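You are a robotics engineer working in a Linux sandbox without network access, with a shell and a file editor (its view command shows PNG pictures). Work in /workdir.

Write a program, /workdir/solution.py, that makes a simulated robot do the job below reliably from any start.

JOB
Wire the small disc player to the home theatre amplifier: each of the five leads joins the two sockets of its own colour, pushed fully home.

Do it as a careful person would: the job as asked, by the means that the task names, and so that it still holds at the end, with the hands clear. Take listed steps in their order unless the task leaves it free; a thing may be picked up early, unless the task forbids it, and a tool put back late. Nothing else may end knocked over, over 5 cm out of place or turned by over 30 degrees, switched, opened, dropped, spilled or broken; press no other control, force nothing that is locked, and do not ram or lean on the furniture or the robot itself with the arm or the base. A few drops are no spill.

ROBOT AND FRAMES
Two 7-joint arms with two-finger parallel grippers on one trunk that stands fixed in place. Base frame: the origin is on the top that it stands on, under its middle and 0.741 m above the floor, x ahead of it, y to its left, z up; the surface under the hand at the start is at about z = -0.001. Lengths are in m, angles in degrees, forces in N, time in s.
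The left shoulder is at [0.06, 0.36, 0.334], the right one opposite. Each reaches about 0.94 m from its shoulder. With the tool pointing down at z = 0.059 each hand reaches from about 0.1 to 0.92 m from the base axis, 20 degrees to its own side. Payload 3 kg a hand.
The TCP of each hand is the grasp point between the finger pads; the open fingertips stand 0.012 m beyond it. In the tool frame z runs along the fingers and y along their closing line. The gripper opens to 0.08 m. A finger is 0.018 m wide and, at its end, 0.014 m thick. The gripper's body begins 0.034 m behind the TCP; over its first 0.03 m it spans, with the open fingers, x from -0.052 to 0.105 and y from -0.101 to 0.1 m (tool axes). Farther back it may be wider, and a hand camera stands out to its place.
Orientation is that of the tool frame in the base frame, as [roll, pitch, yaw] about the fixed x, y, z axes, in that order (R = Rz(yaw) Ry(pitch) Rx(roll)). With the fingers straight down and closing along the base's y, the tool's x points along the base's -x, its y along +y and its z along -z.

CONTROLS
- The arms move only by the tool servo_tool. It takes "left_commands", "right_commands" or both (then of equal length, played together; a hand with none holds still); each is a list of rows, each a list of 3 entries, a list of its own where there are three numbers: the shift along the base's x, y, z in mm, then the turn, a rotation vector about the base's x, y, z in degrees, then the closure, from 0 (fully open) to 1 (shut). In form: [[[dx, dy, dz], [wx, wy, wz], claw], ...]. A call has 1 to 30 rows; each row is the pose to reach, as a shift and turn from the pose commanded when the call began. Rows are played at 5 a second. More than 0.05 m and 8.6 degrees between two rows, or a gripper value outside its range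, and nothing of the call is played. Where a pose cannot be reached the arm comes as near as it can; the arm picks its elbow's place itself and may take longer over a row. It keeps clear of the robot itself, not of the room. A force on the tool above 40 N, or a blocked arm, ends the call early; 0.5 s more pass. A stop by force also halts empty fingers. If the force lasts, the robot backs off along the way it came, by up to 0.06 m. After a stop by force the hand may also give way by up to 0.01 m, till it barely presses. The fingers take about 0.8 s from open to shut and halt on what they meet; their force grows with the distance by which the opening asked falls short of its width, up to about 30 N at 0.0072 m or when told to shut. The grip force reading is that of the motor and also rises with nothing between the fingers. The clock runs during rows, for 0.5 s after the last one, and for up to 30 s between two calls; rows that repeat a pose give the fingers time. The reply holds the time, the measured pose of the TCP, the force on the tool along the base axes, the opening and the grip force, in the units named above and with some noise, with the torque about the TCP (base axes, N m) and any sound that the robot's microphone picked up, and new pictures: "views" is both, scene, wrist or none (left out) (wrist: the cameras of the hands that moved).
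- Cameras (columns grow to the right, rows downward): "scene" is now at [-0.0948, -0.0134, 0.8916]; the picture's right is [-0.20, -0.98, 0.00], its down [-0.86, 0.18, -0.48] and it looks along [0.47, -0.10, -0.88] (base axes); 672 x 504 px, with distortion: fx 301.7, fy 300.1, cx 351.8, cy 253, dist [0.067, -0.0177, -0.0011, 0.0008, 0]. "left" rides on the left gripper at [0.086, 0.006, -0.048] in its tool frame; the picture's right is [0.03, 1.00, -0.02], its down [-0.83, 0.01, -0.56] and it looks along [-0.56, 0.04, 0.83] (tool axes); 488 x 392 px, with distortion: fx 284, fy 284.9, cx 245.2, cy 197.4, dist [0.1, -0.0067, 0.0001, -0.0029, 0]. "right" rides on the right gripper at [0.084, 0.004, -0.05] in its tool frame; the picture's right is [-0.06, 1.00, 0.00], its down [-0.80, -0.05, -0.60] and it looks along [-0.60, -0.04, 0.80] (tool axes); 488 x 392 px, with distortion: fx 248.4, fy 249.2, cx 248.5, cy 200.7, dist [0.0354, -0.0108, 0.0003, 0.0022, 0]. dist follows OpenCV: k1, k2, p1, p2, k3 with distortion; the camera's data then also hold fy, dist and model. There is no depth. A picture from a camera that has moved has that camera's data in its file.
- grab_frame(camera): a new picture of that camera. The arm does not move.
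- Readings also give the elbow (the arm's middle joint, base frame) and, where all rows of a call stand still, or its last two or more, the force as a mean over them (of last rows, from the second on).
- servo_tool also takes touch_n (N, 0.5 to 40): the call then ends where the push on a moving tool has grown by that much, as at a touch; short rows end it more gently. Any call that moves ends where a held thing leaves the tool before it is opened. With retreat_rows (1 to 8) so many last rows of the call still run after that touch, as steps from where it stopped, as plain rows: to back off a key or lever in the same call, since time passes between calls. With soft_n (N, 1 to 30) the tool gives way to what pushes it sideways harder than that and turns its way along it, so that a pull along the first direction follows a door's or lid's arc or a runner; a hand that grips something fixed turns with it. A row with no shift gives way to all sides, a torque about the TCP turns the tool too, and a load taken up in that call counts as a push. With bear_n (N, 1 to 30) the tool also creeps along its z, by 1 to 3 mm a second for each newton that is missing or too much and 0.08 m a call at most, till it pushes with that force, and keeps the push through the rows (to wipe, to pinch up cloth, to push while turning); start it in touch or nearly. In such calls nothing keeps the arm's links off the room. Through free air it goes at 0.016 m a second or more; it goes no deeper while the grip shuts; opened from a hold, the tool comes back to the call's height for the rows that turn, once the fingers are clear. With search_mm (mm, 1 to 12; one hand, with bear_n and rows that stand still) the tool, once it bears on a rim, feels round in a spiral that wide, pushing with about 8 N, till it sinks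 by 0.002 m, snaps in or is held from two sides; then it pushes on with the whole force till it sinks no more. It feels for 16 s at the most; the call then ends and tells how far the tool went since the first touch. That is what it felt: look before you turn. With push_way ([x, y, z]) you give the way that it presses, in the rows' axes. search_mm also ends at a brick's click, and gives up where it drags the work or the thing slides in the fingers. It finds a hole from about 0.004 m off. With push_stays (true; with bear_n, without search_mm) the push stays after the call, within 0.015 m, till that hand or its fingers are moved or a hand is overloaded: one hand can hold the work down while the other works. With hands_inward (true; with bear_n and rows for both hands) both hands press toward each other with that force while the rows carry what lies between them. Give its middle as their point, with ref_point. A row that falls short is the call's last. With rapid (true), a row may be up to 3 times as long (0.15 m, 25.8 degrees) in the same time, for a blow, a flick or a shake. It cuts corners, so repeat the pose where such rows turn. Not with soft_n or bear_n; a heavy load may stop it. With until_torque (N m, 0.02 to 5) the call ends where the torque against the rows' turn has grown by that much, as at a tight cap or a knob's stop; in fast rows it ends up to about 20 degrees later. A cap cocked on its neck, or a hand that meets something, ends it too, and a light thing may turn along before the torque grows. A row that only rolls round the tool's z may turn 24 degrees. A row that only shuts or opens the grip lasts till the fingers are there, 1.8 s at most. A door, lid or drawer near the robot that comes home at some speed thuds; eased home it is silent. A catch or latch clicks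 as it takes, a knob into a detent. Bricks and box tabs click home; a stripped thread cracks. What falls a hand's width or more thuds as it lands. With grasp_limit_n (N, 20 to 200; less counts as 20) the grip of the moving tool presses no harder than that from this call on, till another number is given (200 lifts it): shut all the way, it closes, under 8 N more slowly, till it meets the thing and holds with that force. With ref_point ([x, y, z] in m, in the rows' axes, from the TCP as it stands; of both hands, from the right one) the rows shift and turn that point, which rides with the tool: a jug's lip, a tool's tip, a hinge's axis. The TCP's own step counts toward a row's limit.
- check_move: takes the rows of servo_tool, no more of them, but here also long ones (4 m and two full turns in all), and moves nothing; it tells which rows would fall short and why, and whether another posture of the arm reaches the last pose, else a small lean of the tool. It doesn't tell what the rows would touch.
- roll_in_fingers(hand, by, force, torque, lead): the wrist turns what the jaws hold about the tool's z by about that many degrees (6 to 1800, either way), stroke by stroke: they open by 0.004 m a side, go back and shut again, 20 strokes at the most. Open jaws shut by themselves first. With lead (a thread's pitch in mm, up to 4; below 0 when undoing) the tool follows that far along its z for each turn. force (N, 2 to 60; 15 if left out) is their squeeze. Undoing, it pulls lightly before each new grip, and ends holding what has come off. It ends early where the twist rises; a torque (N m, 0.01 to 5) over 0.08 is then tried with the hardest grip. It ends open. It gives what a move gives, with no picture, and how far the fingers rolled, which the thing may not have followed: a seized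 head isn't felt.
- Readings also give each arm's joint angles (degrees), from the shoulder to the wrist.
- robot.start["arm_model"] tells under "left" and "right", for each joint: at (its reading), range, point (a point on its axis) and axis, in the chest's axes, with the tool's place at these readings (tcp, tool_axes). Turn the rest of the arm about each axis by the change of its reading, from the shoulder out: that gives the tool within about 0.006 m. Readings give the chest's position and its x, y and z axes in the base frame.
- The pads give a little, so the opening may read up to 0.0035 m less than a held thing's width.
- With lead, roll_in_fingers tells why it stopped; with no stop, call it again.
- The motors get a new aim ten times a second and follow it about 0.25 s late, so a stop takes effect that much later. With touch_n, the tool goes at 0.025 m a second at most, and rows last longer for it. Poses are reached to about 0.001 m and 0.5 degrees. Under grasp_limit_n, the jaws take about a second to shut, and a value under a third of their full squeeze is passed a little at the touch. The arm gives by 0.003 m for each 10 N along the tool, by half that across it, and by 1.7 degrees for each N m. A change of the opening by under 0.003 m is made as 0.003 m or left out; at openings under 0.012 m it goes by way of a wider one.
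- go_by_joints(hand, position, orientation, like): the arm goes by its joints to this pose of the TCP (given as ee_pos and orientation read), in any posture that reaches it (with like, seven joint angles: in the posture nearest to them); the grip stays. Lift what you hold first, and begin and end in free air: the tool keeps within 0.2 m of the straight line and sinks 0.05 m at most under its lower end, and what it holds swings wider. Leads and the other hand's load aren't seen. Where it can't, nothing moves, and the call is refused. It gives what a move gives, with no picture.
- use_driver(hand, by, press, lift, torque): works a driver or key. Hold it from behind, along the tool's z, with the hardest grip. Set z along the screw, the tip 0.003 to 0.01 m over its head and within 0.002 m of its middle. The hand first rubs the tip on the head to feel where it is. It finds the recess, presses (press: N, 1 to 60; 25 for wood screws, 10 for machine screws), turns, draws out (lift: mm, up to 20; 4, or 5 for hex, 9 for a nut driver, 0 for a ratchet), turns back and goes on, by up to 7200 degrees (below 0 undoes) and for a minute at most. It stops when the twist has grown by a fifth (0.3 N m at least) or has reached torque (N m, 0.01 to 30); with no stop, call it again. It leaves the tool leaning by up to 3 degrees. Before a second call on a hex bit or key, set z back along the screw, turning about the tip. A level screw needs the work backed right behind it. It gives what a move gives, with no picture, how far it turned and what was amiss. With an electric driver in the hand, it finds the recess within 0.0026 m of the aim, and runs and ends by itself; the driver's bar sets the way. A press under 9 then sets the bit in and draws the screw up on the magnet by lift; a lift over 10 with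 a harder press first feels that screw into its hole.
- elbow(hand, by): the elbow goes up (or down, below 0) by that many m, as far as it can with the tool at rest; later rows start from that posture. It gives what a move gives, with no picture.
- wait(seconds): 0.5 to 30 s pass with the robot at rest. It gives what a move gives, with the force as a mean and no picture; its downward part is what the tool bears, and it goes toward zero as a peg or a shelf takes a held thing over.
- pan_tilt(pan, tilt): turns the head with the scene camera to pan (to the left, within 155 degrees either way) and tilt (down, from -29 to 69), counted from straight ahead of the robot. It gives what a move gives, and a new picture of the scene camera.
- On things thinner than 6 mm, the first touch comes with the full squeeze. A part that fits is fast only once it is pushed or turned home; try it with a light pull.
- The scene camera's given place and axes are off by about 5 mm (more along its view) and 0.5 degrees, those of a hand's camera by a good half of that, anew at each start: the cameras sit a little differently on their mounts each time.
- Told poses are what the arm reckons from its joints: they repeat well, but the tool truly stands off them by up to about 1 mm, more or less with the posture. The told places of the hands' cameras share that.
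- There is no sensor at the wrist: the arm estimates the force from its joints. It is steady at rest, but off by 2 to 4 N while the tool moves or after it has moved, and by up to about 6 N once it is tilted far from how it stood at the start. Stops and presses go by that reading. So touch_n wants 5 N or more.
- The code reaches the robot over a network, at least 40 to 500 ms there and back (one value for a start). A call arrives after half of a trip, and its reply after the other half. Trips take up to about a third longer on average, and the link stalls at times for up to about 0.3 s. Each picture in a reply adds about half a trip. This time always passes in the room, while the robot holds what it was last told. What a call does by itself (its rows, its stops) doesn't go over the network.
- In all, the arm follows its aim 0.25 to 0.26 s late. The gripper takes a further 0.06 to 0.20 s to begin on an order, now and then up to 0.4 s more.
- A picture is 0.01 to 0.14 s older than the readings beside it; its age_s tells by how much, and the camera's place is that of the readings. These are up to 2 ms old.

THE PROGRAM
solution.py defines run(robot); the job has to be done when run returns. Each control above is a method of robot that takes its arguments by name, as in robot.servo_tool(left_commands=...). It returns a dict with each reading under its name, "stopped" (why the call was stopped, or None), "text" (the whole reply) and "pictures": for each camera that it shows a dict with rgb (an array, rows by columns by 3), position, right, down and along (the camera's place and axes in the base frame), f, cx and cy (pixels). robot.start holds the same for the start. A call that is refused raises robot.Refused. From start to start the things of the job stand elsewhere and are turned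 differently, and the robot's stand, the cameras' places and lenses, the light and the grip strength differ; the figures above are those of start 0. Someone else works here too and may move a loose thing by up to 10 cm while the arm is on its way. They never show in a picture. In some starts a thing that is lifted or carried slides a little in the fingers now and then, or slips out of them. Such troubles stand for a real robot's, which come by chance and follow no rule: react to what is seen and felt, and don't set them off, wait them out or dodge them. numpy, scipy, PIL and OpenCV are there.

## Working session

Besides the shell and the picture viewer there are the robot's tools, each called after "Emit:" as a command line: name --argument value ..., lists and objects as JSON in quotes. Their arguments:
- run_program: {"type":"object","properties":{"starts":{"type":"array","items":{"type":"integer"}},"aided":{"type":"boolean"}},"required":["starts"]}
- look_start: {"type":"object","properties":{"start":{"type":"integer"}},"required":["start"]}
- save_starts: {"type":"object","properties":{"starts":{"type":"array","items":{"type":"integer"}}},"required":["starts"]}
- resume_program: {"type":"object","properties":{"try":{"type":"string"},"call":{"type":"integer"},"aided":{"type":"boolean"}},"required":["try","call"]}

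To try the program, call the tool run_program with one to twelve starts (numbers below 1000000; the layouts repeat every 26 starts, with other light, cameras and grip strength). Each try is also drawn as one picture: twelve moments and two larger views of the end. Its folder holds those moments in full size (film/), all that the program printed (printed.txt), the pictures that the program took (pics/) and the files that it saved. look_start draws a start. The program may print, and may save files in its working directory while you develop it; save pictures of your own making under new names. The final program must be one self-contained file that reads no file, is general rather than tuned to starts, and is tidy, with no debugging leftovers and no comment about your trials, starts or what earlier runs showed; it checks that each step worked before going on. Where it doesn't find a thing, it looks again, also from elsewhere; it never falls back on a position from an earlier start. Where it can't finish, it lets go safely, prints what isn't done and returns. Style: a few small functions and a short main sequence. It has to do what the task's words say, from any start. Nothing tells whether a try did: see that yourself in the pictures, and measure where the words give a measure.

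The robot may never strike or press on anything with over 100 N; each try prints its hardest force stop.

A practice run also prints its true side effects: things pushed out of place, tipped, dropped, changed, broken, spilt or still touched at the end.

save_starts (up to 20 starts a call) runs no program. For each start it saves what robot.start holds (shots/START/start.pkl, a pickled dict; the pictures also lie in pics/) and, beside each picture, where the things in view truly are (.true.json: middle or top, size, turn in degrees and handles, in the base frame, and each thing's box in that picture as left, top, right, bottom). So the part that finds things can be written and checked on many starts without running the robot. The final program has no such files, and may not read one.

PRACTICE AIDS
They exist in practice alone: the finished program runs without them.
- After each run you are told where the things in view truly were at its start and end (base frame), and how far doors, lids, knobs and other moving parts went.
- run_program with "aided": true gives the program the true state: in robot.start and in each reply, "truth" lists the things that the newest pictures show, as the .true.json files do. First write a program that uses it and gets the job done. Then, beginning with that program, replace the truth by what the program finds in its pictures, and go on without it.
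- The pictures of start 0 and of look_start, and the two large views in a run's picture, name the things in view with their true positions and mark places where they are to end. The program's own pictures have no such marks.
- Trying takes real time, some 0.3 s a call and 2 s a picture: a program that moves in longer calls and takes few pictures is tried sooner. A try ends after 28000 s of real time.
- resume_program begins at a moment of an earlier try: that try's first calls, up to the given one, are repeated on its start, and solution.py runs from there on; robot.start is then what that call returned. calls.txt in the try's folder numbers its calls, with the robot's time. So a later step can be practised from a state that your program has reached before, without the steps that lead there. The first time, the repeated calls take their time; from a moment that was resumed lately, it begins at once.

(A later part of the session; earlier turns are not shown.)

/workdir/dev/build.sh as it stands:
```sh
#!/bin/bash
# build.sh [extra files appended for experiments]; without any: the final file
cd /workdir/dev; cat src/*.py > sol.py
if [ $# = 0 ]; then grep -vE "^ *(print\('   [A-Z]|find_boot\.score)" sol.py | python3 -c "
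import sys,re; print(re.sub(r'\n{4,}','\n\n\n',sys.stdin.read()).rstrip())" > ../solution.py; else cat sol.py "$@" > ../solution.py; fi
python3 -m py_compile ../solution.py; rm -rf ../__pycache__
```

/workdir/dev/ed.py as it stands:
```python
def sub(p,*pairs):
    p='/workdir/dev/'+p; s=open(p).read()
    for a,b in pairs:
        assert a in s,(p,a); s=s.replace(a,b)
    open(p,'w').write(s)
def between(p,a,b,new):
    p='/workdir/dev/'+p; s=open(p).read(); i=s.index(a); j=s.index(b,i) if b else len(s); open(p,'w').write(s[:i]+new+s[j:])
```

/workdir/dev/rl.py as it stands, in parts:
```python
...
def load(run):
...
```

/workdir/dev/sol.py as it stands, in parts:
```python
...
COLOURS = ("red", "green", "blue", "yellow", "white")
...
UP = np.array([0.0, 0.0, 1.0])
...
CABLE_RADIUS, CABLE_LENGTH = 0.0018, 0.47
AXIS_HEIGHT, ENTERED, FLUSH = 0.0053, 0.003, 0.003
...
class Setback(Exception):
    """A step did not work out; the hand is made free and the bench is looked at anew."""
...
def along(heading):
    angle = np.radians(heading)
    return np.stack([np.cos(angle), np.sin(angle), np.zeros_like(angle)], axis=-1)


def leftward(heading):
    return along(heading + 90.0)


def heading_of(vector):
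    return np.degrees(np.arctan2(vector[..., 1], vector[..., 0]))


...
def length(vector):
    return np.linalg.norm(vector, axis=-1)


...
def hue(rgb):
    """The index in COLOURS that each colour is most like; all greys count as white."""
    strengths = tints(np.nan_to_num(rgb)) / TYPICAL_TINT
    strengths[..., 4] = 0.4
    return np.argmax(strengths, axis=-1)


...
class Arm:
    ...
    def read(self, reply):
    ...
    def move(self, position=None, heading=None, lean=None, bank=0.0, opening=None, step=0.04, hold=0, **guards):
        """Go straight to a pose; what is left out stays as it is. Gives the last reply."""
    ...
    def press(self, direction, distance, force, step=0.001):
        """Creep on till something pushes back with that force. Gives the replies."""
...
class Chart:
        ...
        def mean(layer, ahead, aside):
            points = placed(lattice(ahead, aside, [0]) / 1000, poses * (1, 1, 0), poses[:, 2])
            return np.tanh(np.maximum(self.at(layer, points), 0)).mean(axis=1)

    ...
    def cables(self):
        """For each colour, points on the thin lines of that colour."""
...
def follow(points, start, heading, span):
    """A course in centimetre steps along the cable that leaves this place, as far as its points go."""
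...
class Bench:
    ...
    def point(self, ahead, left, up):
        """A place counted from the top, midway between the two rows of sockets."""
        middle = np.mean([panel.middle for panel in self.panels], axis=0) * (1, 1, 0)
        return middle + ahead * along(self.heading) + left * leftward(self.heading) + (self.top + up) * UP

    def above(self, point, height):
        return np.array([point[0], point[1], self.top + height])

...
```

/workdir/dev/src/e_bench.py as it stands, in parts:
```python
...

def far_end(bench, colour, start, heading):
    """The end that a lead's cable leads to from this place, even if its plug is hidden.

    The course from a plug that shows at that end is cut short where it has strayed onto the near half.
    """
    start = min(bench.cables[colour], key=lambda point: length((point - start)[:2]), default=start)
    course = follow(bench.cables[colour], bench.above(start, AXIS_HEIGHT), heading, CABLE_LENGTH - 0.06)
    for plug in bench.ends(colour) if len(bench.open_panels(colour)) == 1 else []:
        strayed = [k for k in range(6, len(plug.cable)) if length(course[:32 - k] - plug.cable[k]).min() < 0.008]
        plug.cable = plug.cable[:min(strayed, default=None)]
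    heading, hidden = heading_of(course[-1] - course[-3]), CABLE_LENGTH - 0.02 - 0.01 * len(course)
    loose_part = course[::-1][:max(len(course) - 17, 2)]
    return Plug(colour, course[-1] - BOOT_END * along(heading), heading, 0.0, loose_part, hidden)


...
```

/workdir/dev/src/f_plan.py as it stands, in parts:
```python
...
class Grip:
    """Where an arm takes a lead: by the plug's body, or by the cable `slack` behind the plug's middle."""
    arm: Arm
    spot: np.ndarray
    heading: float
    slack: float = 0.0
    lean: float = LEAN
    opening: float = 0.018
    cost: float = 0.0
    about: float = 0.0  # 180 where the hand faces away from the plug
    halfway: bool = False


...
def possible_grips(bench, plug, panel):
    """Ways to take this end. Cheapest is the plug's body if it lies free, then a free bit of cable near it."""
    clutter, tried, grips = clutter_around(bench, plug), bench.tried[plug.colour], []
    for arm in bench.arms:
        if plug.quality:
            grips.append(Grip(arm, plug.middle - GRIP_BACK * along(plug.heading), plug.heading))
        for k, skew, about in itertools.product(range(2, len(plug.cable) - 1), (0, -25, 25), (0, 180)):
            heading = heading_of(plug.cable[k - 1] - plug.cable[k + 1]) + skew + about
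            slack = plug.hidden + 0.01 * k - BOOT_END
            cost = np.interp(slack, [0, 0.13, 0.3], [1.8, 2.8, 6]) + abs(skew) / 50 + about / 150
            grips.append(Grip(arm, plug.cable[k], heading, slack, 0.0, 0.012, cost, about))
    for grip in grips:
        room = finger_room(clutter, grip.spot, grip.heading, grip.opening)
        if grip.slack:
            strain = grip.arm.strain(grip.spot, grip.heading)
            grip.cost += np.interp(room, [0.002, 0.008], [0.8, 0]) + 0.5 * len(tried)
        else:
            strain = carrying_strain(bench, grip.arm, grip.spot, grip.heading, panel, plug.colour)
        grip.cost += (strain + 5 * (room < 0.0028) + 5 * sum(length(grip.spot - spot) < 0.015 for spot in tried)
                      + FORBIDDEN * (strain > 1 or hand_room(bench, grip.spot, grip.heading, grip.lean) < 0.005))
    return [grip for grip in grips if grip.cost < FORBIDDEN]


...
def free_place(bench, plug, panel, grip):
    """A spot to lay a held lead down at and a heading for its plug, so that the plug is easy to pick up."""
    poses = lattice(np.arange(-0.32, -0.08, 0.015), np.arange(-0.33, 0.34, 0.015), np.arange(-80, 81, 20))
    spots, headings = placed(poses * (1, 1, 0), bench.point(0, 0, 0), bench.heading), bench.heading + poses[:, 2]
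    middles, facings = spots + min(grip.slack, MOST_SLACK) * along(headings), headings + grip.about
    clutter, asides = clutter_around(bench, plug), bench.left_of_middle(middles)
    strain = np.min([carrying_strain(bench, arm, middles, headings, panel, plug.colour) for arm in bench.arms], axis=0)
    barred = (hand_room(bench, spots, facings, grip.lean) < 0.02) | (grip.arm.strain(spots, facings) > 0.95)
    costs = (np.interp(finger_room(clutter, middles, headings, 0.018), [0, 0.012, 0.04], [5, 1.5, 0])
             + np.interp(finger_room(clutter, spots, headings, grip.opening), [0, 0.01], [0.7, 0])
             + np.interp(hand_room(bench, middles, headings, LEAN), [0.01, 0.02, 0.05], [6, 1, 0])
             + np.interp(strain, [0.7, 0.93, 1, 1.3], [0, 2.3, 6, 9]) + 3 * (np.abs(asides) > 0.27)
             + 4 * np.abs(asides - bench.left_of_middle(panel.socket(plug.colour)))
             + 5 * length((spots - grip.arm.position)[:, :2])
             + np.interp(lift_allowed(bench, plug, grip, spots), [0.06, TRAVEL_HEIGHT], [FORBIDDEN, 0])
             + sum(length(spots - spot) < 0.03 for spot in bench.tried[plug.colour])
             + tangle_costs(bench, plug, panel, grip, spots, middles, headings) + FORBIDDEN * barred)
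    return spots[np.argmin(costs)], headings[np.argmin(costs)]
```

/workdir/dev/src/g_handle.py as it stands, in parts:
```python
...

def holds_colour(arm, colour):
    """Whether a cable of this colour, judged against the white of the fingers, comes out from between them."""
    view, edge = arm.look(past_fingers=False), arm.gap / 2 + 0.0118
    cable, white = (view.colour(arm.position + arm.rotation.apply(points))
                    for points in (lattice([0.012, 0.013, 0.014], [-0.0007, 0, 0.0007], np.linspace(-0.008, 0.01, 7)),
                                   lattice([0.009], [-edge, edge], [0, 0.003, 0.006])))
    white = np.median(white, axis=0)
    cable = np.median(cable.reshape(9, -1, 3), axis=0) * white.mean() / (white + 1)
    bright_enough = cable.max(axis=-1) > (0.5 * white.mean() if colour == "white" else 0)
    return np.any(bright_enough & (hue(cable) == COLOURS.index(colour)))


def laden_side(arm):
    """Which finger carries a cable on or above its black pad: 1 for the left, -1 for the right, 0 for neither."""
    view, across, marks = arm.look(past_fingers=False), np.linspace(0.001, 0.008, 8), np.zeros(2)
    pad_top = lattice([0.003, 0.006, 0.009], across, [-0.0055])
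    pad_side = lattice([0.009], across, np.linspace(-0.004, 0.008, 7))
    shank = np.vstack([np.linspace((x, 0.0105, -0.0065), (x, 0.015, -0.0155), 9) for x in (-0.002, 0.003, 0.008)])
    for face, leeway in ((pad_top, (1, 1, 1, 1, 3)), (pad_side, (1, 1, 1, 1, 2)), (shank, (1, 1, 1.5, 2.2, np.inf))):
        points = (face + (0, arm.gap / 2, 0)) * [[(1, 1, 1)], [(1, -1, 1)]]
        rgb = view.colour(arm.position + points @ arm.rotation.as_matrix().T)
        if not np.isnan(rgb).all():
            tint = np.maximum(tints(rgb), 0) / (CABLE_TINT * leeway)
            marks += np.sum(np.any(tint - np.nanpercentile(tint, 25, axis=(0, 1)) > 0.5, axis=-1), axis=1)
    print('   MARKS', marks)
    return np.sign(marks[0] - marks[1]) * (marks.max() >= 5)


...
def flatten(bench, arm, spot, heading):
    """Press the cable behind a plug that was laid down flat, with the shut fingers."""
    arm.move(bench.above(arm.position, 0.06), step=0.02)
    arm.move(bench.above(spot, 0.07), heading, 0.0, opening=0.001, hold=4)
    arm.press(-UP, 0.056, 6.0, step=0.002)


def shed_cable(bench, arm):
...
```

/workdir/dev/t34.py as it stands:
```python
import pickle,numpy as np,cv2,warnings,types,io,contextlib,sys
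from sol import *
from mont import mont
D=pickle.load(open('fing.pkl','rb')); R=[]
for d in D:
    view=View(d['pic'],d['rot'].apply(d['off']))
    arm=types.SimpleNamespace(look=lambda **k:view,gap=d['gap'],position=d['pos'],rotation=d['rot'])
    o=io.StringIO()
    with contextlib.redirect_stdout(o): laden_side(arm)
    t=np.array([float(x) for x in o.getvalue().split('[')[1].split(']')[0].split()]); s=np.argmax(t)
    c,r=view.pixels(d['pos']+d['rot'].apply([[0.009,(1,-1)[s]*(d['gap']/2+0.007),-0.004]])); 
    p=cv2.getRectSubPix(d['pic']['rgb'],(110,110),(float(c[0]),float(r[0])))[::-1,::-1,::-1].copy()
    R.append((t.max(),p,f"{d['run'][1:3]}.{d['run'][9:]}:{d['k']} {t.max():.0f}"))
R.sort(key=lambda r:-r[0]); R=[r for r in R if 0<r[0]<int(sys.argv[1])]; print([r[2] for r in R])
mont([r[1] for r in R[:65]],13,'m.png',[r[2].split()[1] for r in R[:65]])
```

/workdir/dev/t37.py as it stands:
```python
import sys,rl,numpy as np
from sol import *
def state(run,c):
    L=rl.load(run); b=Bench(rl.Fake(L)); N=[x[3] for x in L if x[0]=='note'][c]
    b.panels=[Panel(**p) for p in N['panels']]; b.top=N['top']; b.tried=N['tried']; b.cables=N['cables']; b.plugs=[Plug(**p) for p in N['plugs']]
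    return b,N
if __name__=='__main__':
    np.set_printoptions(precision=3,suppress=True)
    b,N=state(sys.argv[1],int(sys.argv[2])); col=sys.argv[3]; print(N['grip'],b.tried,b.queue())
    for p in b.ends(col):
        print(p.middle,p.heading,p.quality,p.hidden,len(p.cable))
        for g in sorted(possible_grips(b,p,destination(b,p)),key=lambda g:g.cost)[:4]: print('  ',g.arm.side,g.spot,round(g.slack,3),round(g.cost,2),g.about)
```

View /workdir/dev/m.png

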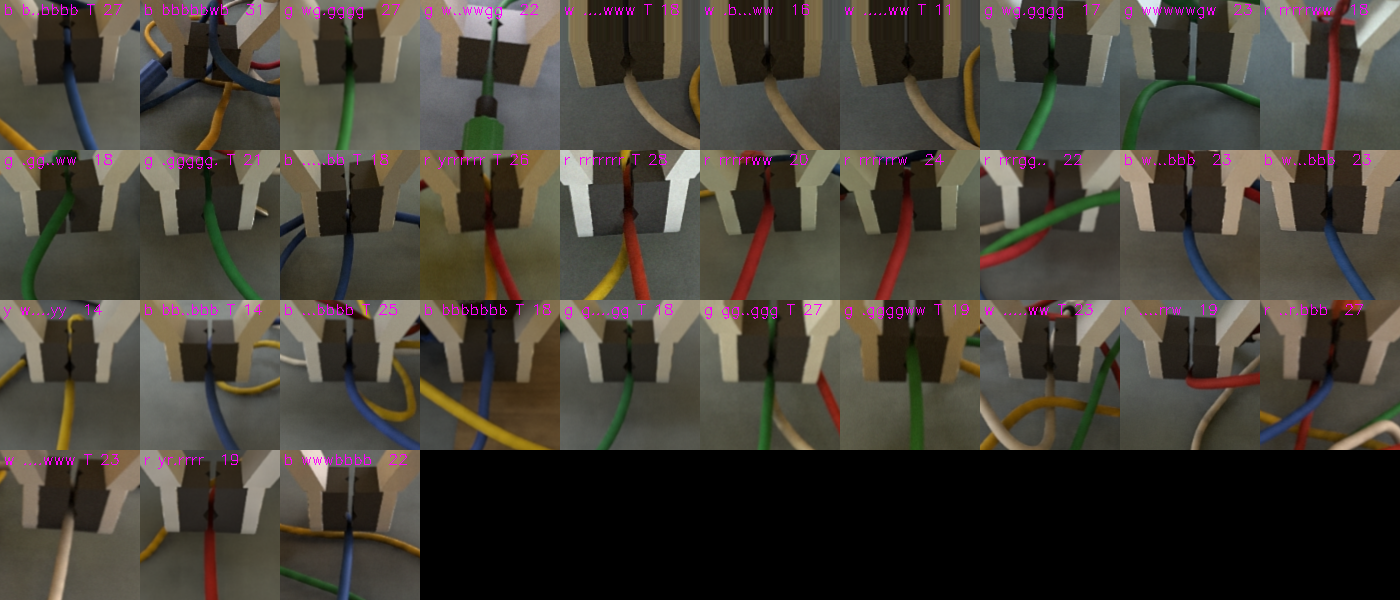

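```bash
cd /workdir/dev; cp -r src src_044; python3 - <<'E'
from ed import *
sub('src/g_handle.py',
('''    """Whether a cable of this colour, judged against the white of the fingers, comes out from between them."""''','''    """Whether just a cable of this colour, judged against the white of the fingers, comes out from between them."""'''),
("""    return np.any(bright_enough & (hue(cable) == COLOURS.index(colour)))
""","""    own, grey = hue(cable) == COLOURS.index(colour), hue(cable) == COLOURS.index("white")
    return np.any(own & bright_enough) and np.sum(~own & ~grey) < 2
"""),
("""    arm.press(-UP, 0.056, 6.0, step=0.002)
""","""    arm.press(-UP, 0.056, 6.0, step=0.002)
    arm.move(bench.above(spot, 0.06), step=0.01)
"""),
("np.linspace((x, 0.0105, -0.0065), (x, 0.015, -0.0155), 9) for x in (-0.002, 0.003, 0.008)","np.linspace((x, 0.011, -0.0065), (x, 0.016, -0.0155), 9) for x in (0.0, 0.004, 0.008)"))
sub('src/f_plan.py',
("""        for k, skew, about in itertools.product(range(2, len(plug.cable) - 1), (0, -25, 25), (0, 180)):
""","""        for k, skew, about in itertools.product(range(2, len(plug.cable) - 1), (0, -25, 25, -50, 50), (0, 180)):
"""),
("""            grips.append(Grip(arm, plug.cable[k], heading, slack, 0.0, 0.012, cost, about))
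""","""            opening = 0.012 + 0.022 * np.tan(np.radians(abs(skew)))
            grips.append(Grip(arm, plug.cable[k], heading, slack, 0.0, opening, cost, about))
"""),
("""    barred = (hand_room""","""    beyond = (spots + grip.slack * along(headings) - bench.point(0, 0, 0)) @ along(bench.heading)
    barred = (hand_room"""),
("""             + 5 * length((spots - grip.arm.position)[:, :2])
""","""             + 5 * length((spots - grip.arm.position)[:, :2]) + np.interp(beyond, [-0.05, 0.05], [0, 6])
"""))
E
grep -n "def aim_at_cable" -A9 src/g_handle.py | tail -8
```

```text
44-    offsets = chart_of(bench, view, grip.spot, 0.06).cables()[plug.colour] - grip.spot
45-    aside = offsets[(np.abs(offsets @ along(grip.heading)) < 0.007) & (length(offsets) < 0.02)] @ leftward(grip.heading)
46-    if len(aside) < 2:
47-        raise Setback(f"the {plug.colour} cable is not where it was seen")
48-    print('   AIM', aside[np.abs(aside - min(aside, key=abs)) < 0.006].mean() * 1000)
49-    return grip.spot + aside[np.abs(aside - min(aside, key=abs)) < 0.006].mean() * leftward(grip.heading), grip.heading
50-
51-
```

```bash
cd /workdir/dev; python3 - <<'E'
from ed import *
between('src/g_handle.py','    aside = offsets[(np.abs','def holds_colour','''    course = grip.heading - grip.skew
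    aside = offsets[(np.abs(offsets @ along(course)) < 0.007) & (length(offsets) < 0.02)] @ leftward(course)
    if len(aside) < 2:
        raise Setback(f"the {plug.colour} cable is not where it was seen")
    print('   AIM', aside[np.abs(aside - min(aside, key=abs)) < 0.006].mean() * 1000, *['K%d' % grip.skew] * bool(grip.skew))
    return grip.spot + aside[np.abs(aside - min(aside, key=abs)) < 0.006].mean() * leftward(course), grip.heading


''')
sub('src/f_plan.py',("opening, cost, about))","opening, cost, about, skew))"),
("""faces away from the plug
""","""faces away from the plug
    skew: float = 0.0  # how far the hand is turned off the cable's course
"""))
E
./build.sh dbg2.py dbg.py; python3 t37.py 044_start125 5 red | tail -n +2;python3 t37.py 044_start125 6 red | tail -n +2; grep -n -B7 '====' ../runs/044_start125/log.txt | grep -E 'raise_hands/swing' | sed -n 6p | cut -c1-80; python3 t34.py 9 | cut -c1-900
```

```text
[ 0.437 -0.119 -0.004] -51.0 1.2019004821777344 0.0 24
   left [ 0.406 -0.077 -0.004] 0.052 3.78 0
   right [ 0.406 -0.077 -0.004] 0.052 3.79 0
   left [ 0.388 -0.053 -0.004] 0.082 8.5 0
   left [ 0.36  -0.011 -0.004] 0.132 9.06 0
[ 0.305  0.117 -0.004] 124.38375000000005 0.0 0.2899999999999999 2
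[ 0.303  0.09  -0.004] 130.44624999999996 0.0 0.2899999999999999 2
292-#227 survey/raise_hands/swing go_by l t411.8 p[0.3546, 0.0492, 0.2499] o[-17
['34.104:263 8', '34.104:912 8', '35.111:807 8', '35.113:242 8', '40.107:8 8', '41.107:8 8', '35.107:1225 7', '35.107:1230 7', '35.107:830 6', '35.107:1213 6', '35.107:1219 6', '40.107:11 6', '40.107:26 6', '34.56:2034 5', '35.111:472 5', '34.39:1196 4', '34.45:629 4', '38.107:14 4', '34.67:506 3', '34.67:593 3', '34.67:961 3', '35.107:795 3', '35.117:470 3', '34.39:722 2', '34.45:525 2', '34.67:1005 2', '35.108:432 2', '35.117:758 2', '34.45:519 1', '34.94:815 1', '35.107:824 1', '35.107:1261 1', '35.107:1290 1', '35.107:1296 1', '35.107:1302 1', '35.107:1308 1', '35.107:1539 1', '35.107:1545 1']
```

```bash
cd /workdir/dev; cat > t41.py <<'E'
import pickle,glob,numpy as np
from sol import *
o=[];sk=[]
for f in sorted(glob.glob('../runs/03[1245]*/log.pkl')+glob.glob('../runs/044*/log.pkl')):
    N=[x[3] for x in pickle.load(open(f,'rb')) if x[0]=='note']; T=[t for t in open(f[:-3]+'txt').read().split('  ==== ')[1:] if not t.startswith('inspect')]
    for j,n in enumerate(N):
        for c in n['panels'][0]['filled']^n['panels'][1]['filled']:
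            E=[p for p in n['plugs'] if p['colour']==c]
            if not any(p['quality'] for p in E): o.append(f"{f[8:11]}.{f[17:-8]}:{j}{c[0]}{E[0]['hidden']*100:.0f}{'!'*(T[j].split()[0]!=c)}")
            elif T[j].split()[0]!=c and len(n.get('tried',{c:[]})[c])<6: sk.append(f"{f[8:11]}.{f[17:-8]}:{j}{c[0]}")
print(*o); print(*sk)
E
python3 t41.py
```

```text
031.30:11w3 031.30:12w3 031.30:13w3 031.30:14w3 031.30:15w3 031.30:16w3 031.30:17w3 031.38:10r6 031.38:11r6 031.38:12r6 031.38:13r7 031.38:14r4 031.38:15r4 032.41:37w3 032.41:38w3 032.60:18g5 034.56:11r26! 034.56:12r26! 034.56:13r26! 034.56:14r26! 034.56:15r26! 034.56:16r3! 035.108:9r24 035.111:22r3 035.117:18b27! 035.117:20b26! 035.117:23b25! 035.117:24b26! 035.117:25b26! 035.117:26b25! 035.117:27b25! 035.117:28b26! 035.117:29b26! 035.117:30b25! 035.117:31b25! 035.117:32b25! 035.117:33b26! 035.117:34b25! 035.117:35b26! 035.117:36b25! 035.117:37b26! 035.117:38b25! 035.117:39b26! 035.117:40b26! 035.117:41b25! 035.117:42b25! 035.117:43b26! 035.117:44b25! 044.125:6r29! 044.125:7r29! 044.125:8r32! 044.125:9r29! 044.125:10r29! 044.125:11r29! 044.125:12r29! 044.125:27w5
031.34:11r 032.41:16g 035.107:13r 035.107:14r 035.107:15r 035.107:16r 035.107:17r 035.107:18r 035.107:19r 035.107:20r 035.107:21r 035.107:22r 035.107:23r 035.107:24r 035.107:25r 035.107:26r 035.107:27r 035.107:28r 035.107:29r 035.107:30r 035.107:31r 035.107:32r 035.107:33r
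```

```bash
cd /workdir/dev; grep -c whole_course src/e_bench.py; python3 - <<'E'
from ed import *
if 'whole_course' not in open('src/e_bench.py').read():
  sub('src/e_bench.py',("def far_end(",'''def whole_course(points, start, heading):
    """A cable's course from one end; where that is lost at a kink, it is taken up again beyond."""
    course = follow(points, start, heading, CABLE_LENGTH - 0.06)
    rest = points[cKDTree(course[:, :2]).query(points[:, :2])[0] > 0.012]
    onsets = rest[length(rest - course[-1]) < 0.045] * (1, 1, 0) + start * UP
    if len(course) > 30 or not len(onsets):
        return course
    sequel = max((follow(rest, onset, heading_of(onset - course[-1]), CABLE_LENGTH - 0.08 - 0.01 * len(course))
                  for onset in onsets[::len(onsets) // 8 + 1]), key=len)
    return np.vstack([course, sequel]) if len(sequel) > 6 else course


def far_end('''),
("""    course = follow(bench.cables[colour], bench.above(start, AXIS_HEIGHT), heading, CABLE_LENGTH - 0.06)
""","""    course = whole_course(bench.cables[colour], bench.above(start, AXIS_HEIGHT), heading)
"""))
E
./build.sh dbg2.py dbg.py; python3 t10.py 044_start125:5,6,8 034_start56:11 035_start117:18 035_start108:9
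```

```text
0
125:5 red 2.6 False left 0 2+0s | 125:6 red 5.7 False left 0 3+0s | 125:8 red 5.7 False left 0 2+0s | 56:11 white 0.8 False right 0.0 2+0s | 117:18 green 0.7 True right 0.0 4+0s | 108:9 red 4.0 False right 0 3+0s | 
```

View /workdir/dev/m.png

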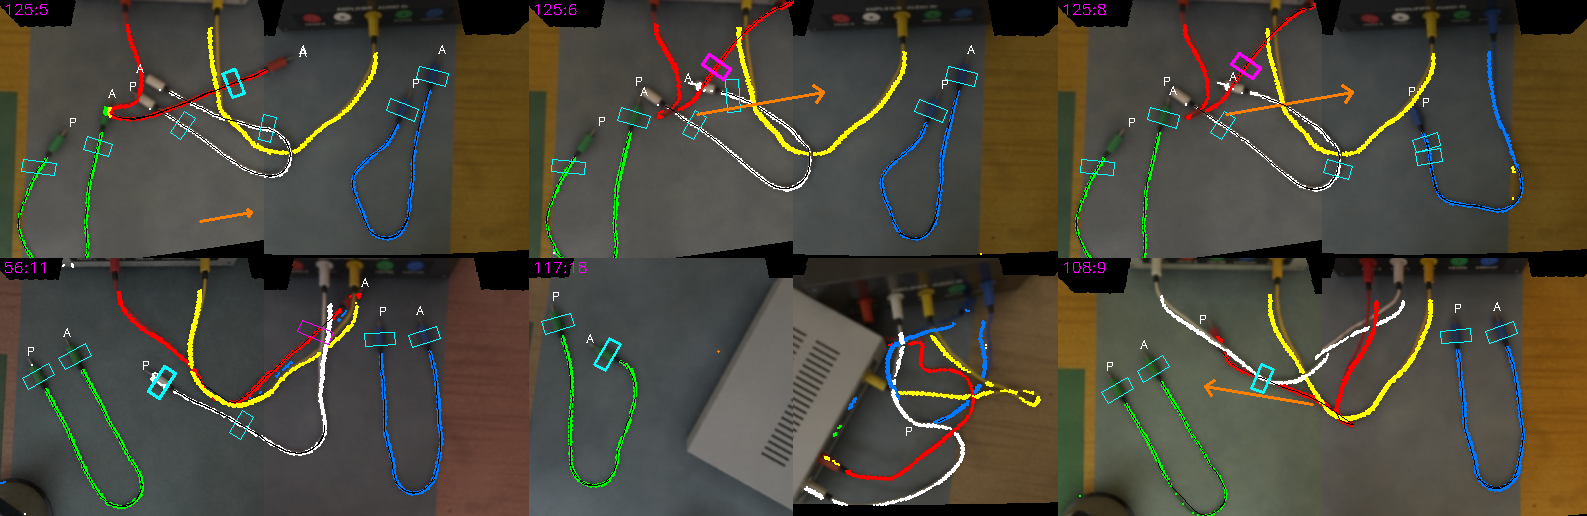

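```bash
cd /workdir/dev && ls && cat build.sh && wc -l src/*.py && ls /workdir
```

```text
A.npy
allp.sh
base.py
build.sh
cam.py
dbg.py
dbg2.py
ed.py
fing.pkl
fresh.py
ft.py
held.pkl
ih.py
jq.py
lay.py
ledge.pkl
lg.sh
m.png
m0.png
m1.png
m2.png
mkres.py
mont.py
ph.py
pl.py
pr.py
pu.py
pv.py
res.py
res107.py
res117.py
rl.py
sc.sh
sm.sh
sol.py
src
src_031
src_032
src_034
src_035
src_044
st.py
sv.py
t1.py
t10.py
t11.py
t12.py
t13.py
t14.py
t15.py
t16.py
t17.py
t18.py
t19.py
t2.py
t20.py
t21.py
t22.py
t23.py
t24.py
t25.py
t26.py
t27.py
t27b.py
t28.py
t29.py
t3.py
t30.py
t31.py
t32.py
t33.py
t34.py
t35.py
t36.py
t37.py
t38.py
t39.py
t4.py
t40.py
t41.py
t5.py
t6.py
t7.py
t8.py
t9.py
x1.py
x10.py
x11.py
x12.py
x13.py
x14.py
x2.py
x3.py
x4.py
x5.py
x6.py
x7.py
x8.py
x9.py
#!/bin/bash
# build.sh [extra files appended for experiments]; without any: the final file
cd /workdir/dev; cat src/*.py > sol.py
if [ $# = 0 ]; then grep -vE "^ *(print\('   [A-Z]|find_boot\.score)" sol.py | python3 -c "
import sys,re; print(re.sub(r'\n{4,}','\n\n\n',sys.stdin.read()).rstrip())" > ../solution.py; else cat sol.py "$@" > ../solution.py; fi
python3 -m py_compile ../solution.py; rm -rf ../__pycache__
  190 src/a_head.py
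   94 src/b_panel.py
  106 src/c_arm.py
  110 src/d_plugs.py
  196 src/e_bench.py
  200 src/f_plan.py
  296 src/g_handle.py
   45 src/h_main.py
 1237 total
dev
pics
runs
shots
solution.py
start0
```

```bash
cd /workdir/dev && cat src/a_head.py src/b_*.py src/c_*.py
```

```text
"""Wire the disc player to the amplifier: five leads, each between the two sockets of its colour.

The head camera spots the two rows of sockets, and a hand's camera measures them. Then, step by step,
both hands look over the bench and one end of a lead is dealt with. A plug that lies free is picked up,
guided into its socket, pushed till it snaps in and checked to sit flush. A plug that is hemmed in,
hidden or out of reach is first drawn to a free place by its cable. Last, all ten plugs are inspected.

Lengths are in m, angles in degrees, forces in N. A heading is a direction on the bench.
"""
import itertools
from dataclasses import dataclass, field

import cv2
import numpy as np
from scipy import ndimage
from scipy.optimize import linear_sum_assignment
from scipy.spatial import cKDTree
from scipy.spatial.transform import Rotation

COLOURS = ("red", "green", "blue", "yellow", "white")
TYPICAL_TINT = np.array([1.0, 0.55, 0.5, 1.1, 0.6])
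CABLE_TINT = np.array([0.95, 0.55, 0.47, 0.82, 0.6])
UP = np.array([0.0, 0.0, 1.0])

# A plug, along its axis from the middle of its coloured body.
BODY_HALF, BODY_RADIUS = 0.013, 0.0058
BOOT_END, BOOT_RADIUS = -0.022, 0.0034
PIN_END = 0.026
CABLE_RADIUS, CABLE_LENGTH = 0.0018, 0.47
AXIS_HEIGHT, ENTERED, FLUSH = 0.0053, 0.003, 0.003
# A plug whose cable holds its tail up sits off its usual place in the fingers, by this times the sine of its dip.
DIP_SHIFT = np.array([-0.014, 0.0, BODY_HALF])

# A box, roughly; the spacing and height of its sockets are measured.
SOCKET_PITCH, HEIGHT_PER_PITCH, DISC_PER_PITCH = 0.038, 1.052, 0.277
SOCKET_HEIGHT = HEIGHT_PER_PITCH * SOCKET_PITCH
BOX_HALF_WIDTH, BOX_DEPTH, BOX_HEIGHT = 0.135, 0.19, 0.10

# The robot. Leaning ahead keeps the hand's body off the boxes and its camera off the bench.
SHOULDER, WRIST_MIDDLE, WIDE_OPEN, SPREAD = np.array([0.06, 0.36, 0.334]), -45.0, 0.08, 0.076
CARRY_HEIGHT, TRAVEL_HEIGHT, LOOKOUT_HEIGHT = 0.115, 0.125, 0.26
LEAN, GRIP_BACK = 14.0, 0.0045
PROBES = 0.0017 * np.array([(0, 0), (0, 1), (0, -1), (1, 0), (-1, 0), (0, 2), (1, 1), (-1, 1)])
GIVE = 0.0003  # how far the arm yields for each newton
MOST_STEPS = 45


class Setback(Exception):
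    """A step did not work out; the hand is made free and the bench is looked at anew."""


# ---------------------------------------------------------------- geometry

def along(heading):
    angle = np.radians(heading)
    return np.stack([np.cos(angle), np.sin(angle), np.zeros_like(angle)], axis=-1)


def leftward(heading):
    return along(heading + 90.0)


def heading_of(vector):
    return np.degrees(np.arctan2(vector[..., 1], vector[..., 0]))


def wrapped(angle):
    return (angle + 180.0) % 360.0 - 180.0


def length(vector):
    return np.linalg.norm(vector, axis=-1)


def lattice(*axes):
    """All combinations of the given values, one per row."""
    return np.array(list(itertools.product(*axes)), dtype=float)


def arc(first, last, count):
    """Points on an upright unit circle as (ahead, left, up), counted from its left over its top."""
    return np.roll(along(np.linspace(first, last, count)), 1, axis=-1)


def placed(points, origin, heading):
    """Points given as (ahead, left, up) from one or many places and headings, in the base frame."""
    heading = np.asarray(heading, dtype=float)[..., None]
    return (np.asarray(origin)[..., None, :] + points[..., :1] * along(heading)
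            + points[..., 1:2] * leftward(heading) + points[..., 2:] * UP)


def tool_rotation(heading, lean, bank=0.0):
    """Fingers down with the hand's camera behind them, leaning ahead by `lean`, the left one raised by `bank`."""
    return Rotation.from_euler("yxz", [180.0 - lean, bank, heading], degrees=True)


def climb(score, guesses, steps, halvings=5):
    """The parameters with the highest score near the best of the guesses, and that score."""
    guesses = np.atleast_2d(guesses)
    best = guesses[np.argmax(score(guesses))]
    moves = lattice(*[(0, -step, step) if step else (0,) for step in steps])
    for _ in range(12 * halvings):
        scores = score(best + moves)
        best = best + moves[np.argmax(scores)]
        if np.argmax(scores) == 0:
            moves, halvings = moves / 2, halvings - 1
            if halvings == 0:
                break
    return best, float(scores.max())


# ---------------------------------------------------------------- pictures

class View:
    """A picture and the place it was taken from."""

    def __init__(self, picture, correction=0.0):
        self.origin = np.asarray(picture["position"]) + correction
        self.axes = np.array([picture["right"], picture["down"], picture["along"]]).T
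        self.focal = picture["f"], picture.get("fy", picture["f"])
        self.centre = picture["cx"], picture["cy"]
        self.distortion = picture.get("dist", np.zeros(5))
        self.rgb = cv2.GaussianBlur(np.asarray(picture["rgb"], dtype=np.float32), (0, 0), 0.6)

    def pixels(self, points):
        local = ((points - self.origin) @ self.axes).astype(np.float32)
        depth = np.maximum(local[..., 2], 1e-3)
        x, y = np.clip(local[..., 0] / depth, -1.6, 1.6), np.clip(local[..., 1] / depth, -1.3, 1.3)
        k1, k2, p1, p2, k3 = map(float, self.distortion)
        r2 = x * x + y * y
        gain = 1 + r2 * (k1 + r2 * (k2 + r2 * k3))
        column = self.focal[0] * (x * gain + 2 * p1 * x * y + p2 * (r2 + 2 * x * x)) + self.centre[0]
        row = self.focal[1] * (y * gain + 2 * p2 * x * y + p1 * (r2 + 2 * y * y)) + self.centre[1]
        return column, row

    def colour(self, points):
        """The colour seen toward each point; not a number where it is out of the picture."""
        column, row = (np.float32(part).reshape(-1, points.shape[-2]) for part in self.pixels(points))
        seen = cv2.remap(self.rgb, column, row, cv2.INTER_LINEAR, borderValue=(np.nan,) * 3)
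        return seen.reshape(points.shape)

    def brightness(self, points):
        return self.colour(points).max(axis=-1)

    def blank(self, corners):
        """Strike out the part of the picture that a convex body covers."""
        outline = cv2.convexHull(np.stack(self.pixels(corners), axis=-1).astype(np.int32))
        cv2.fillConvexPoly(self.rgb, outline, (np.nan,) * 3)


def tints(rgb):
    """How red, green, blue, yellow and white each colour is, on a logarithmic scale."""
    r, g, b = np.moveaxis(np.log(rgb + 10.0), -1, 0)
    return np.stack([r - np.maximum(g, b), g - np.maximum(r, b), b - np.maximum(r, g),
                     np.minimum(r, g) - b, np.minimum(np.minimum(r, g), b)], axis=-1)


def hue(rgb):
    """The index in COLOURS that each colour is most like; all greys count as white."""
    strengths = tints(np.nan_to_num(rgb)) / TYPICAL_TINT
    strengths[..., 4] = 0.4
    return np.argmax(strengths, axis=-1)


def contrast(bright, dark):
    """A score for each stretch of an edge, in which no single strong stretch prevails."""
    step = np.nan_to_num(bright - dark) / 40.0
    return np.sign(step) * np.log1p(np.abs(step))


def camera_offset(view, arm):
    """How far the camera sits from its told place (tool axes), by the black pads on the white fingers."""
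    position, rotation, half = arm.position, arm.rotation, arm.gap / 2
    side = [(0.009, half + 0.0100, z, 0, 1, 0) for z in np.linspace(-0.005, 0.009, 10)]
    top = [(x, half + 0.0088, -0.0055, 0, 0, -1) for x in np.linspace(-0.005, 0.008, 10)]
    outline = np.array(side + top)
    outline = np.vstack([outline, outline * (1, -1, 1, 1, -1, 1)])
    edge, outward = position + rotation.apply(outline[:, :3]), rotation.apply(outline[:, 3:])

    def score(offsets, reach):
        points = edge - rotation.apply(offsets)[:, None]
        return contrast(view.brightness(points + reach * outward),
                        view.brightness(points - reach * outward)).mean(axis=1)

    span = np.linspace(-0.0075, 0.0075, 11)
    offset, _ = climb(lambda o: score(o, 0.0015), lattice(span, span, span), [0.001] * 3, 2)
    return climb(lambda o: score(o, 0.0004), offset + lattice(*[span / 5] * 3), [0.0003] * 3, 4)[0]



# ---------------------------------------------------------------- socket panels

@dataclass
class Panel:
    """The row of five sockets on a box: its middle socket and the heading into the box."""
    middle: np.ndarray
    heading: float
    pitch: float = SOCKET_PITCH
    colours: tuple = ()
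    filled: set = field(default_factory=set)
    home: set = field(default_factory=set)

    @property
    def oversize(self):
        """By what share this set of things is larger than usual."""
        return self.pitch / SOCKET_PITCH - 1

    def socket(self, colour):
        return self.middle + leftward(self.heading) * self.pitch * (2 - self.colours.index(colour))


def spot_panels(view):
    """The rows of five coloured spots on black in a view from afar, the left one first."""
    cell = 0.003
    x, y = np.meshgrid(np.arange(0.1, 0.9, cell), np.arange(-0.7, 0.7, cell))
    ground = np.stack([x, y, np.full_like(x, SOCKET_HEIGHT - 0.004)], axis=-1)
    level = np.log(np.nan_to_num(view.brightness(ground), nan=255.0) + 10)
    spots = level - ndimage.grey_opening(level, size=13)
    peaks = (spots == ndimage.maximum_filter(spots, size=7)) & (spots > 0.2)
    candidates = ground[peaks][np.argsort(-spots[peaks])[:120]]
    row = lattice([0], np.linspace(2.5, -2.5, 11), [0])

    def score(poses):
        rgb = view.colour(placed(row * poses[:, 4, None, None], poses[:, :3], poses[:, 3]))
        light, tint = np.log(rgb.max(axis=-1) + 10), tints(rgb[:, 1::2])[..., :4]
        rise = light[:, 1::2] - np.maximum(light[:, :-1:2], light[:, 2::2])
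        variety = np.minimum(tint.max(axis=1) - np.median(tint, axis=1), 0.5).mean(axis=1)
        return np.nan_to_num(np.minimum(rise, 0.6).mean(axis=1) + rise.min(axis=1) / 2 + variety)

    poses = np.array([(*middle, heading, SOCKET_PITCH) for heading in np.arange(-75.0, 76.0, 3.0)
                      for middle in placed(row[1::2] * SOCKET_PITCH, candidates, heading).reshape(-1, 3)])
    panels = []
    while len(poses) and len(panels) < 2:
        fits = [climb(score, pose, [0.002, 0.002, 0, 1.5, 0.001], 3) for pose in poses[np.argsort(-score(poses))[:80]]]
        pose, quality = max(fits, key=lambda fit: fit[1])
        if quality < 0.6:
            break
        panels.append(Panel(pose[:3], pose[3]))
        poses = poses[length(poses[:, :3] - pose[:3]) > 0.2]
    return sorted(panels, key=lambda panel: -panel.middle @ leftward(panels[0].heading))


def disc_scores(view, panel, poses, reach):
    """For each pose (middle, heading, pitch), how well each of the five discs shows; a plug hides the lower rim."""
    rim = np.tile(arc(0, 340, 18), (5, 1))
    centres = np.repeat(lattice([0], np.arange(2, -3, -1), [0]), 18, axis=0)
    edge = (centres + DISC_PER_PITCH * rim) * poses[:, 4, None, None]
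    inner, outer = (view.colour(placed(edge + out * rim, poses[:, :3], poses[:, 3])).reshape(-1, 5, 18, 3)
                    for out in (-reach, reach))
    edges = contrast(inner.max(axis=-1), outer.max(axis=-1))
    scores = edges.mean(axis=2)
    for k, colour in enumerate(panel.colours):
        shown = slice(10 if colour in panel.filled else 18)
        coloured = (hue(inner[:, k, shown]) == COLOURS.index(colour)).mean(axis=1)
        scores[:, k] = edges[:, k, shown].mean(axis=1) * np.minimum(3 * coloured, 1)
    return scores


def fit_panel(panel, views, doubt, discs=3, shift_only=False):
    """Move a panel to where it shows, within `doubt` of its last place. Tells whether so many discs show."""
    def refine(guesses, reach, halvings):
        steps = np.array([1, 1, 0, 0, 0] if shift_only else [1, 1, 1, 700, 0.2 * (len(views) > 1)]) * reach / 2
        return climb(lambda poses: sum(disc_scores(view, panel, poses, reach).mean(axis=1) for view in views),
                     guesses, steps, halvings)

    last, span = np.array([*panel.middle, panel.heading, panel.pitch]), np.arange(-doubt, doubt + 1e-6, 0.004)
    turn = 0 if shift_only else 4 * np.ceil(60 * doubt)
    rough = [refine(last + lattice(span, span, [0], [by], [0]), 0.003, 1)[0] for by in np.arange(-turn, turn + 1, 4)]
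    fits = [refine(guess, 0.0015, 2) for guess in [last, *rough]]
    pose, _ = refine(max(fits, key=lambda fit: fit[1])[0], 0.0006, 4)
    shows = np.sum(disc_scores(views[0], panel, pose[None], 0.0015) > 0.25) >= discs
    if shows:
        panel.middle, panel.heading, panel.pitch = pose[:3], pose[3], pose[4]
    return shows


def socket_colours(panel, views):
    """The colours of the sockets from left to right."""
    ring = lattice([0], [-0.005, 0.005], [-0.005, 0.005])
    centres = placed(lattice([0], np.arange(2, -3, -1) * panel.pitch, [0]), panel.middle, panel.heading)
    tint = tints(np.nanmedian([view.colour(placed(ring, centres, panel.heading)) for view in views], axis=(0, 2)))
    return tuple(COLOURS[k] for k in linear_sum_assignment(np.nan_to_num(tint), maximize=True)[1])


# ---------------------------------------------------------------- arms

class Arm:
    """One arm and its newest readings. Poses are a position, a heading and a lean."""

    def __init__(self, robot, side):
        self.robot, self.side, self.sign = robot, side, 1 if side == "left" else -1
        self.shoulder = SHOULDER * (1, self.sign, 1)
        self.opening, self.parked = WIDE_OPEN, False
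        self.read(robot.start)
        self.camera_offset = camera_offset(View(robot.start["pictures"][side]), self)

    def read(self, reply):
        self.position, self.force, self.elbow, self.gap = (
            np.array(reply[f"{self.side}_{name}"]) for name in ("ee_pos", "wrist_force", "elbow", "finger_gap"))
        self.rotation = Rotation.from_euler("xyz", reply[f"{self.side}_orientation"], degrees=True)
        _, across, fingers = self.rotation.as_matrix().T
        self.heading = self.unwound(self.position, heading_of(across) - 90.0)
        self.lean, self.bank = np.degrees(np.arcsin([fingers @ along(self.heading), across[2]]))
        return reply

    @property
    def holding(self):
        return self.opening == 0 and self.gap > 0.0008

    def wrist_turn(self, position, heading):
        """Roughly the angle of the last joint, within half a turn of the middle of its range."""
        turn = self.sign * (heading - heading_of(position - self.shoulder))
        return wrapped(turn - WRIST_MIDDLE) + WRIST_MIDDLE

    def unwound(self, position, heading):
        return heading_of(position - self.shoulder) + self.sign * self.wrist_turn(position, heading)

    def strain(self, position, heading):
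        """How awkward a pose near the bench is for this arm; above 1 it is out of reach."""
        radius = length((position - 0.05 * along(heading) - self.shoulder)[..., :2])
        return np.maximum(np.abs(radius - 0.53) / 0.24, np.abs(self.wrist_turn(position, heading) - WRIST_MIDDLE) / 155)

    def move(self, position=None, heading=None, lean=None, bank=0.0, opening=None, step=0.04, hold=0, **guards):
        """Go straight to a pose; what is left out stays as it is. Gives the last reply."""
        self.opening, self.parked = self.opening if opening is None else opening, False
        turning = heading is not None
        goal = np.array([*(self.position if position is None else position), self.heading, self.lean, self.bank])
        if turning:
            goal[3:] = self.unwound(goal[:3], heading), lean, bank
        while True:
            here = np.array([*self.position, self.heading, self.lean, self.bank])
            count = int(np.ceil(max(length((goal - here)[:3]) / step, length((goal - here)[3:]) / 7.0, 0.5)))
            rows = [[(1000 * (pose[:3] - self.position)).tolist(),
                     (turning * (tool_rotation(*pose[3:]) * self.rotation.inv()).as_rotvec(degrees=True)).tolist(),
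                     1 - self.opening / WIDE_OPEN] for pose in np.linspace(here, goal, count + 1)[1:25]]
            commands = {f"{self.side}_commands": rows + rows[-1:] * hold}
            reply = self.read(self.robot.servo_tool(**commands, **guards))
            if reply["stopped"] or count == len(rows):
                return reply

    def reach(self, position, heading, lean, **options):
        """A move through free air, which has to arrive."""
        if self.move(position, heading, lean, **options)["stopped"] or length(position - self.position) > 0.012:
            raise Setback(f"the {self.side} hand did not get where it was sent")
        if abs((self.elbow - self.shoulder) @ leftward(heading_of(position - self.shoulder))) > 0.07:
            self.read(self.robot.elbow(hand=self.side, by=0.2))

    def press(self, direction, distance, force, step=0.001):
        """Creep on till something pushes back with that force. Gives the replies."""
        start, replies = self.position, []
        for _ in range(8):
            left, spare = distance - (self.position - start) @ direction, force + min(self.force @ direction, 0.0)
            if replies and (replies[-1]["stopped"] or left < 0.002 or spare < 4):
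                break
            goal = self.position + min(left, 23.5 * step) * direction
            replies.append(self.move(goal, step=step, touch_n=max(spare, 5.0)))
        return replies

    def swing(self, position, heading, lean):
        """A long way through free air, ending with the elbow up."""
        like = [-self.sign * heading_of(position - self.shoulder), 0, 0, 130, 0, 50, self.wrist_turn(position, heading)]
        orientation = tool_rotation(heading, lean).as_euler("xyz", degrees=True)
        self.parked = False
        try:
            reply = self.robot.go_by_joints(hand=self.side, position=position.tolist(),
                                            orientation=orientation.tolist(), like=np.array(like).tolist())
        except self.robot.Refused:
            return self.reach(position, heading, lean)
        if self.read(reply)["stopped"]:
            raise Setback(f"the {self.side} arm was stopped on its way")

    def park(self, toward):
        """Hold the hand level: above the other arm's wrist, below any shelf."""
        bearing = heading_of(toward - self.shoulder)
        if not self.parked:
            self.swing(self.shoulder + 0.53 * along(bearing) + 0.25 * UP, bearing, 75.0)
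        self.parked = True

    def look(self, past_fingers=True):
        """A picture taken at rest; as a rule with the fingers struck out."""
        self.move()
        picture = self.robot.grab_frame(camera=self.side)["pictures"][self.side]
        view = View(picture, self.rotation.apply(self.camera_offset))
        finger = lattice([-0.012, 0.012], [self.gap / 2 - 0.002, self.gap / 2 + 0.017], [-0.034, 0.014])
        finger[2::4, 1] += 0.017
        for side in (-1, 1) * past_fingers:
            view.blank(self.position + self.rotation.apply(finger * (1, side, 1)))
        return view
```

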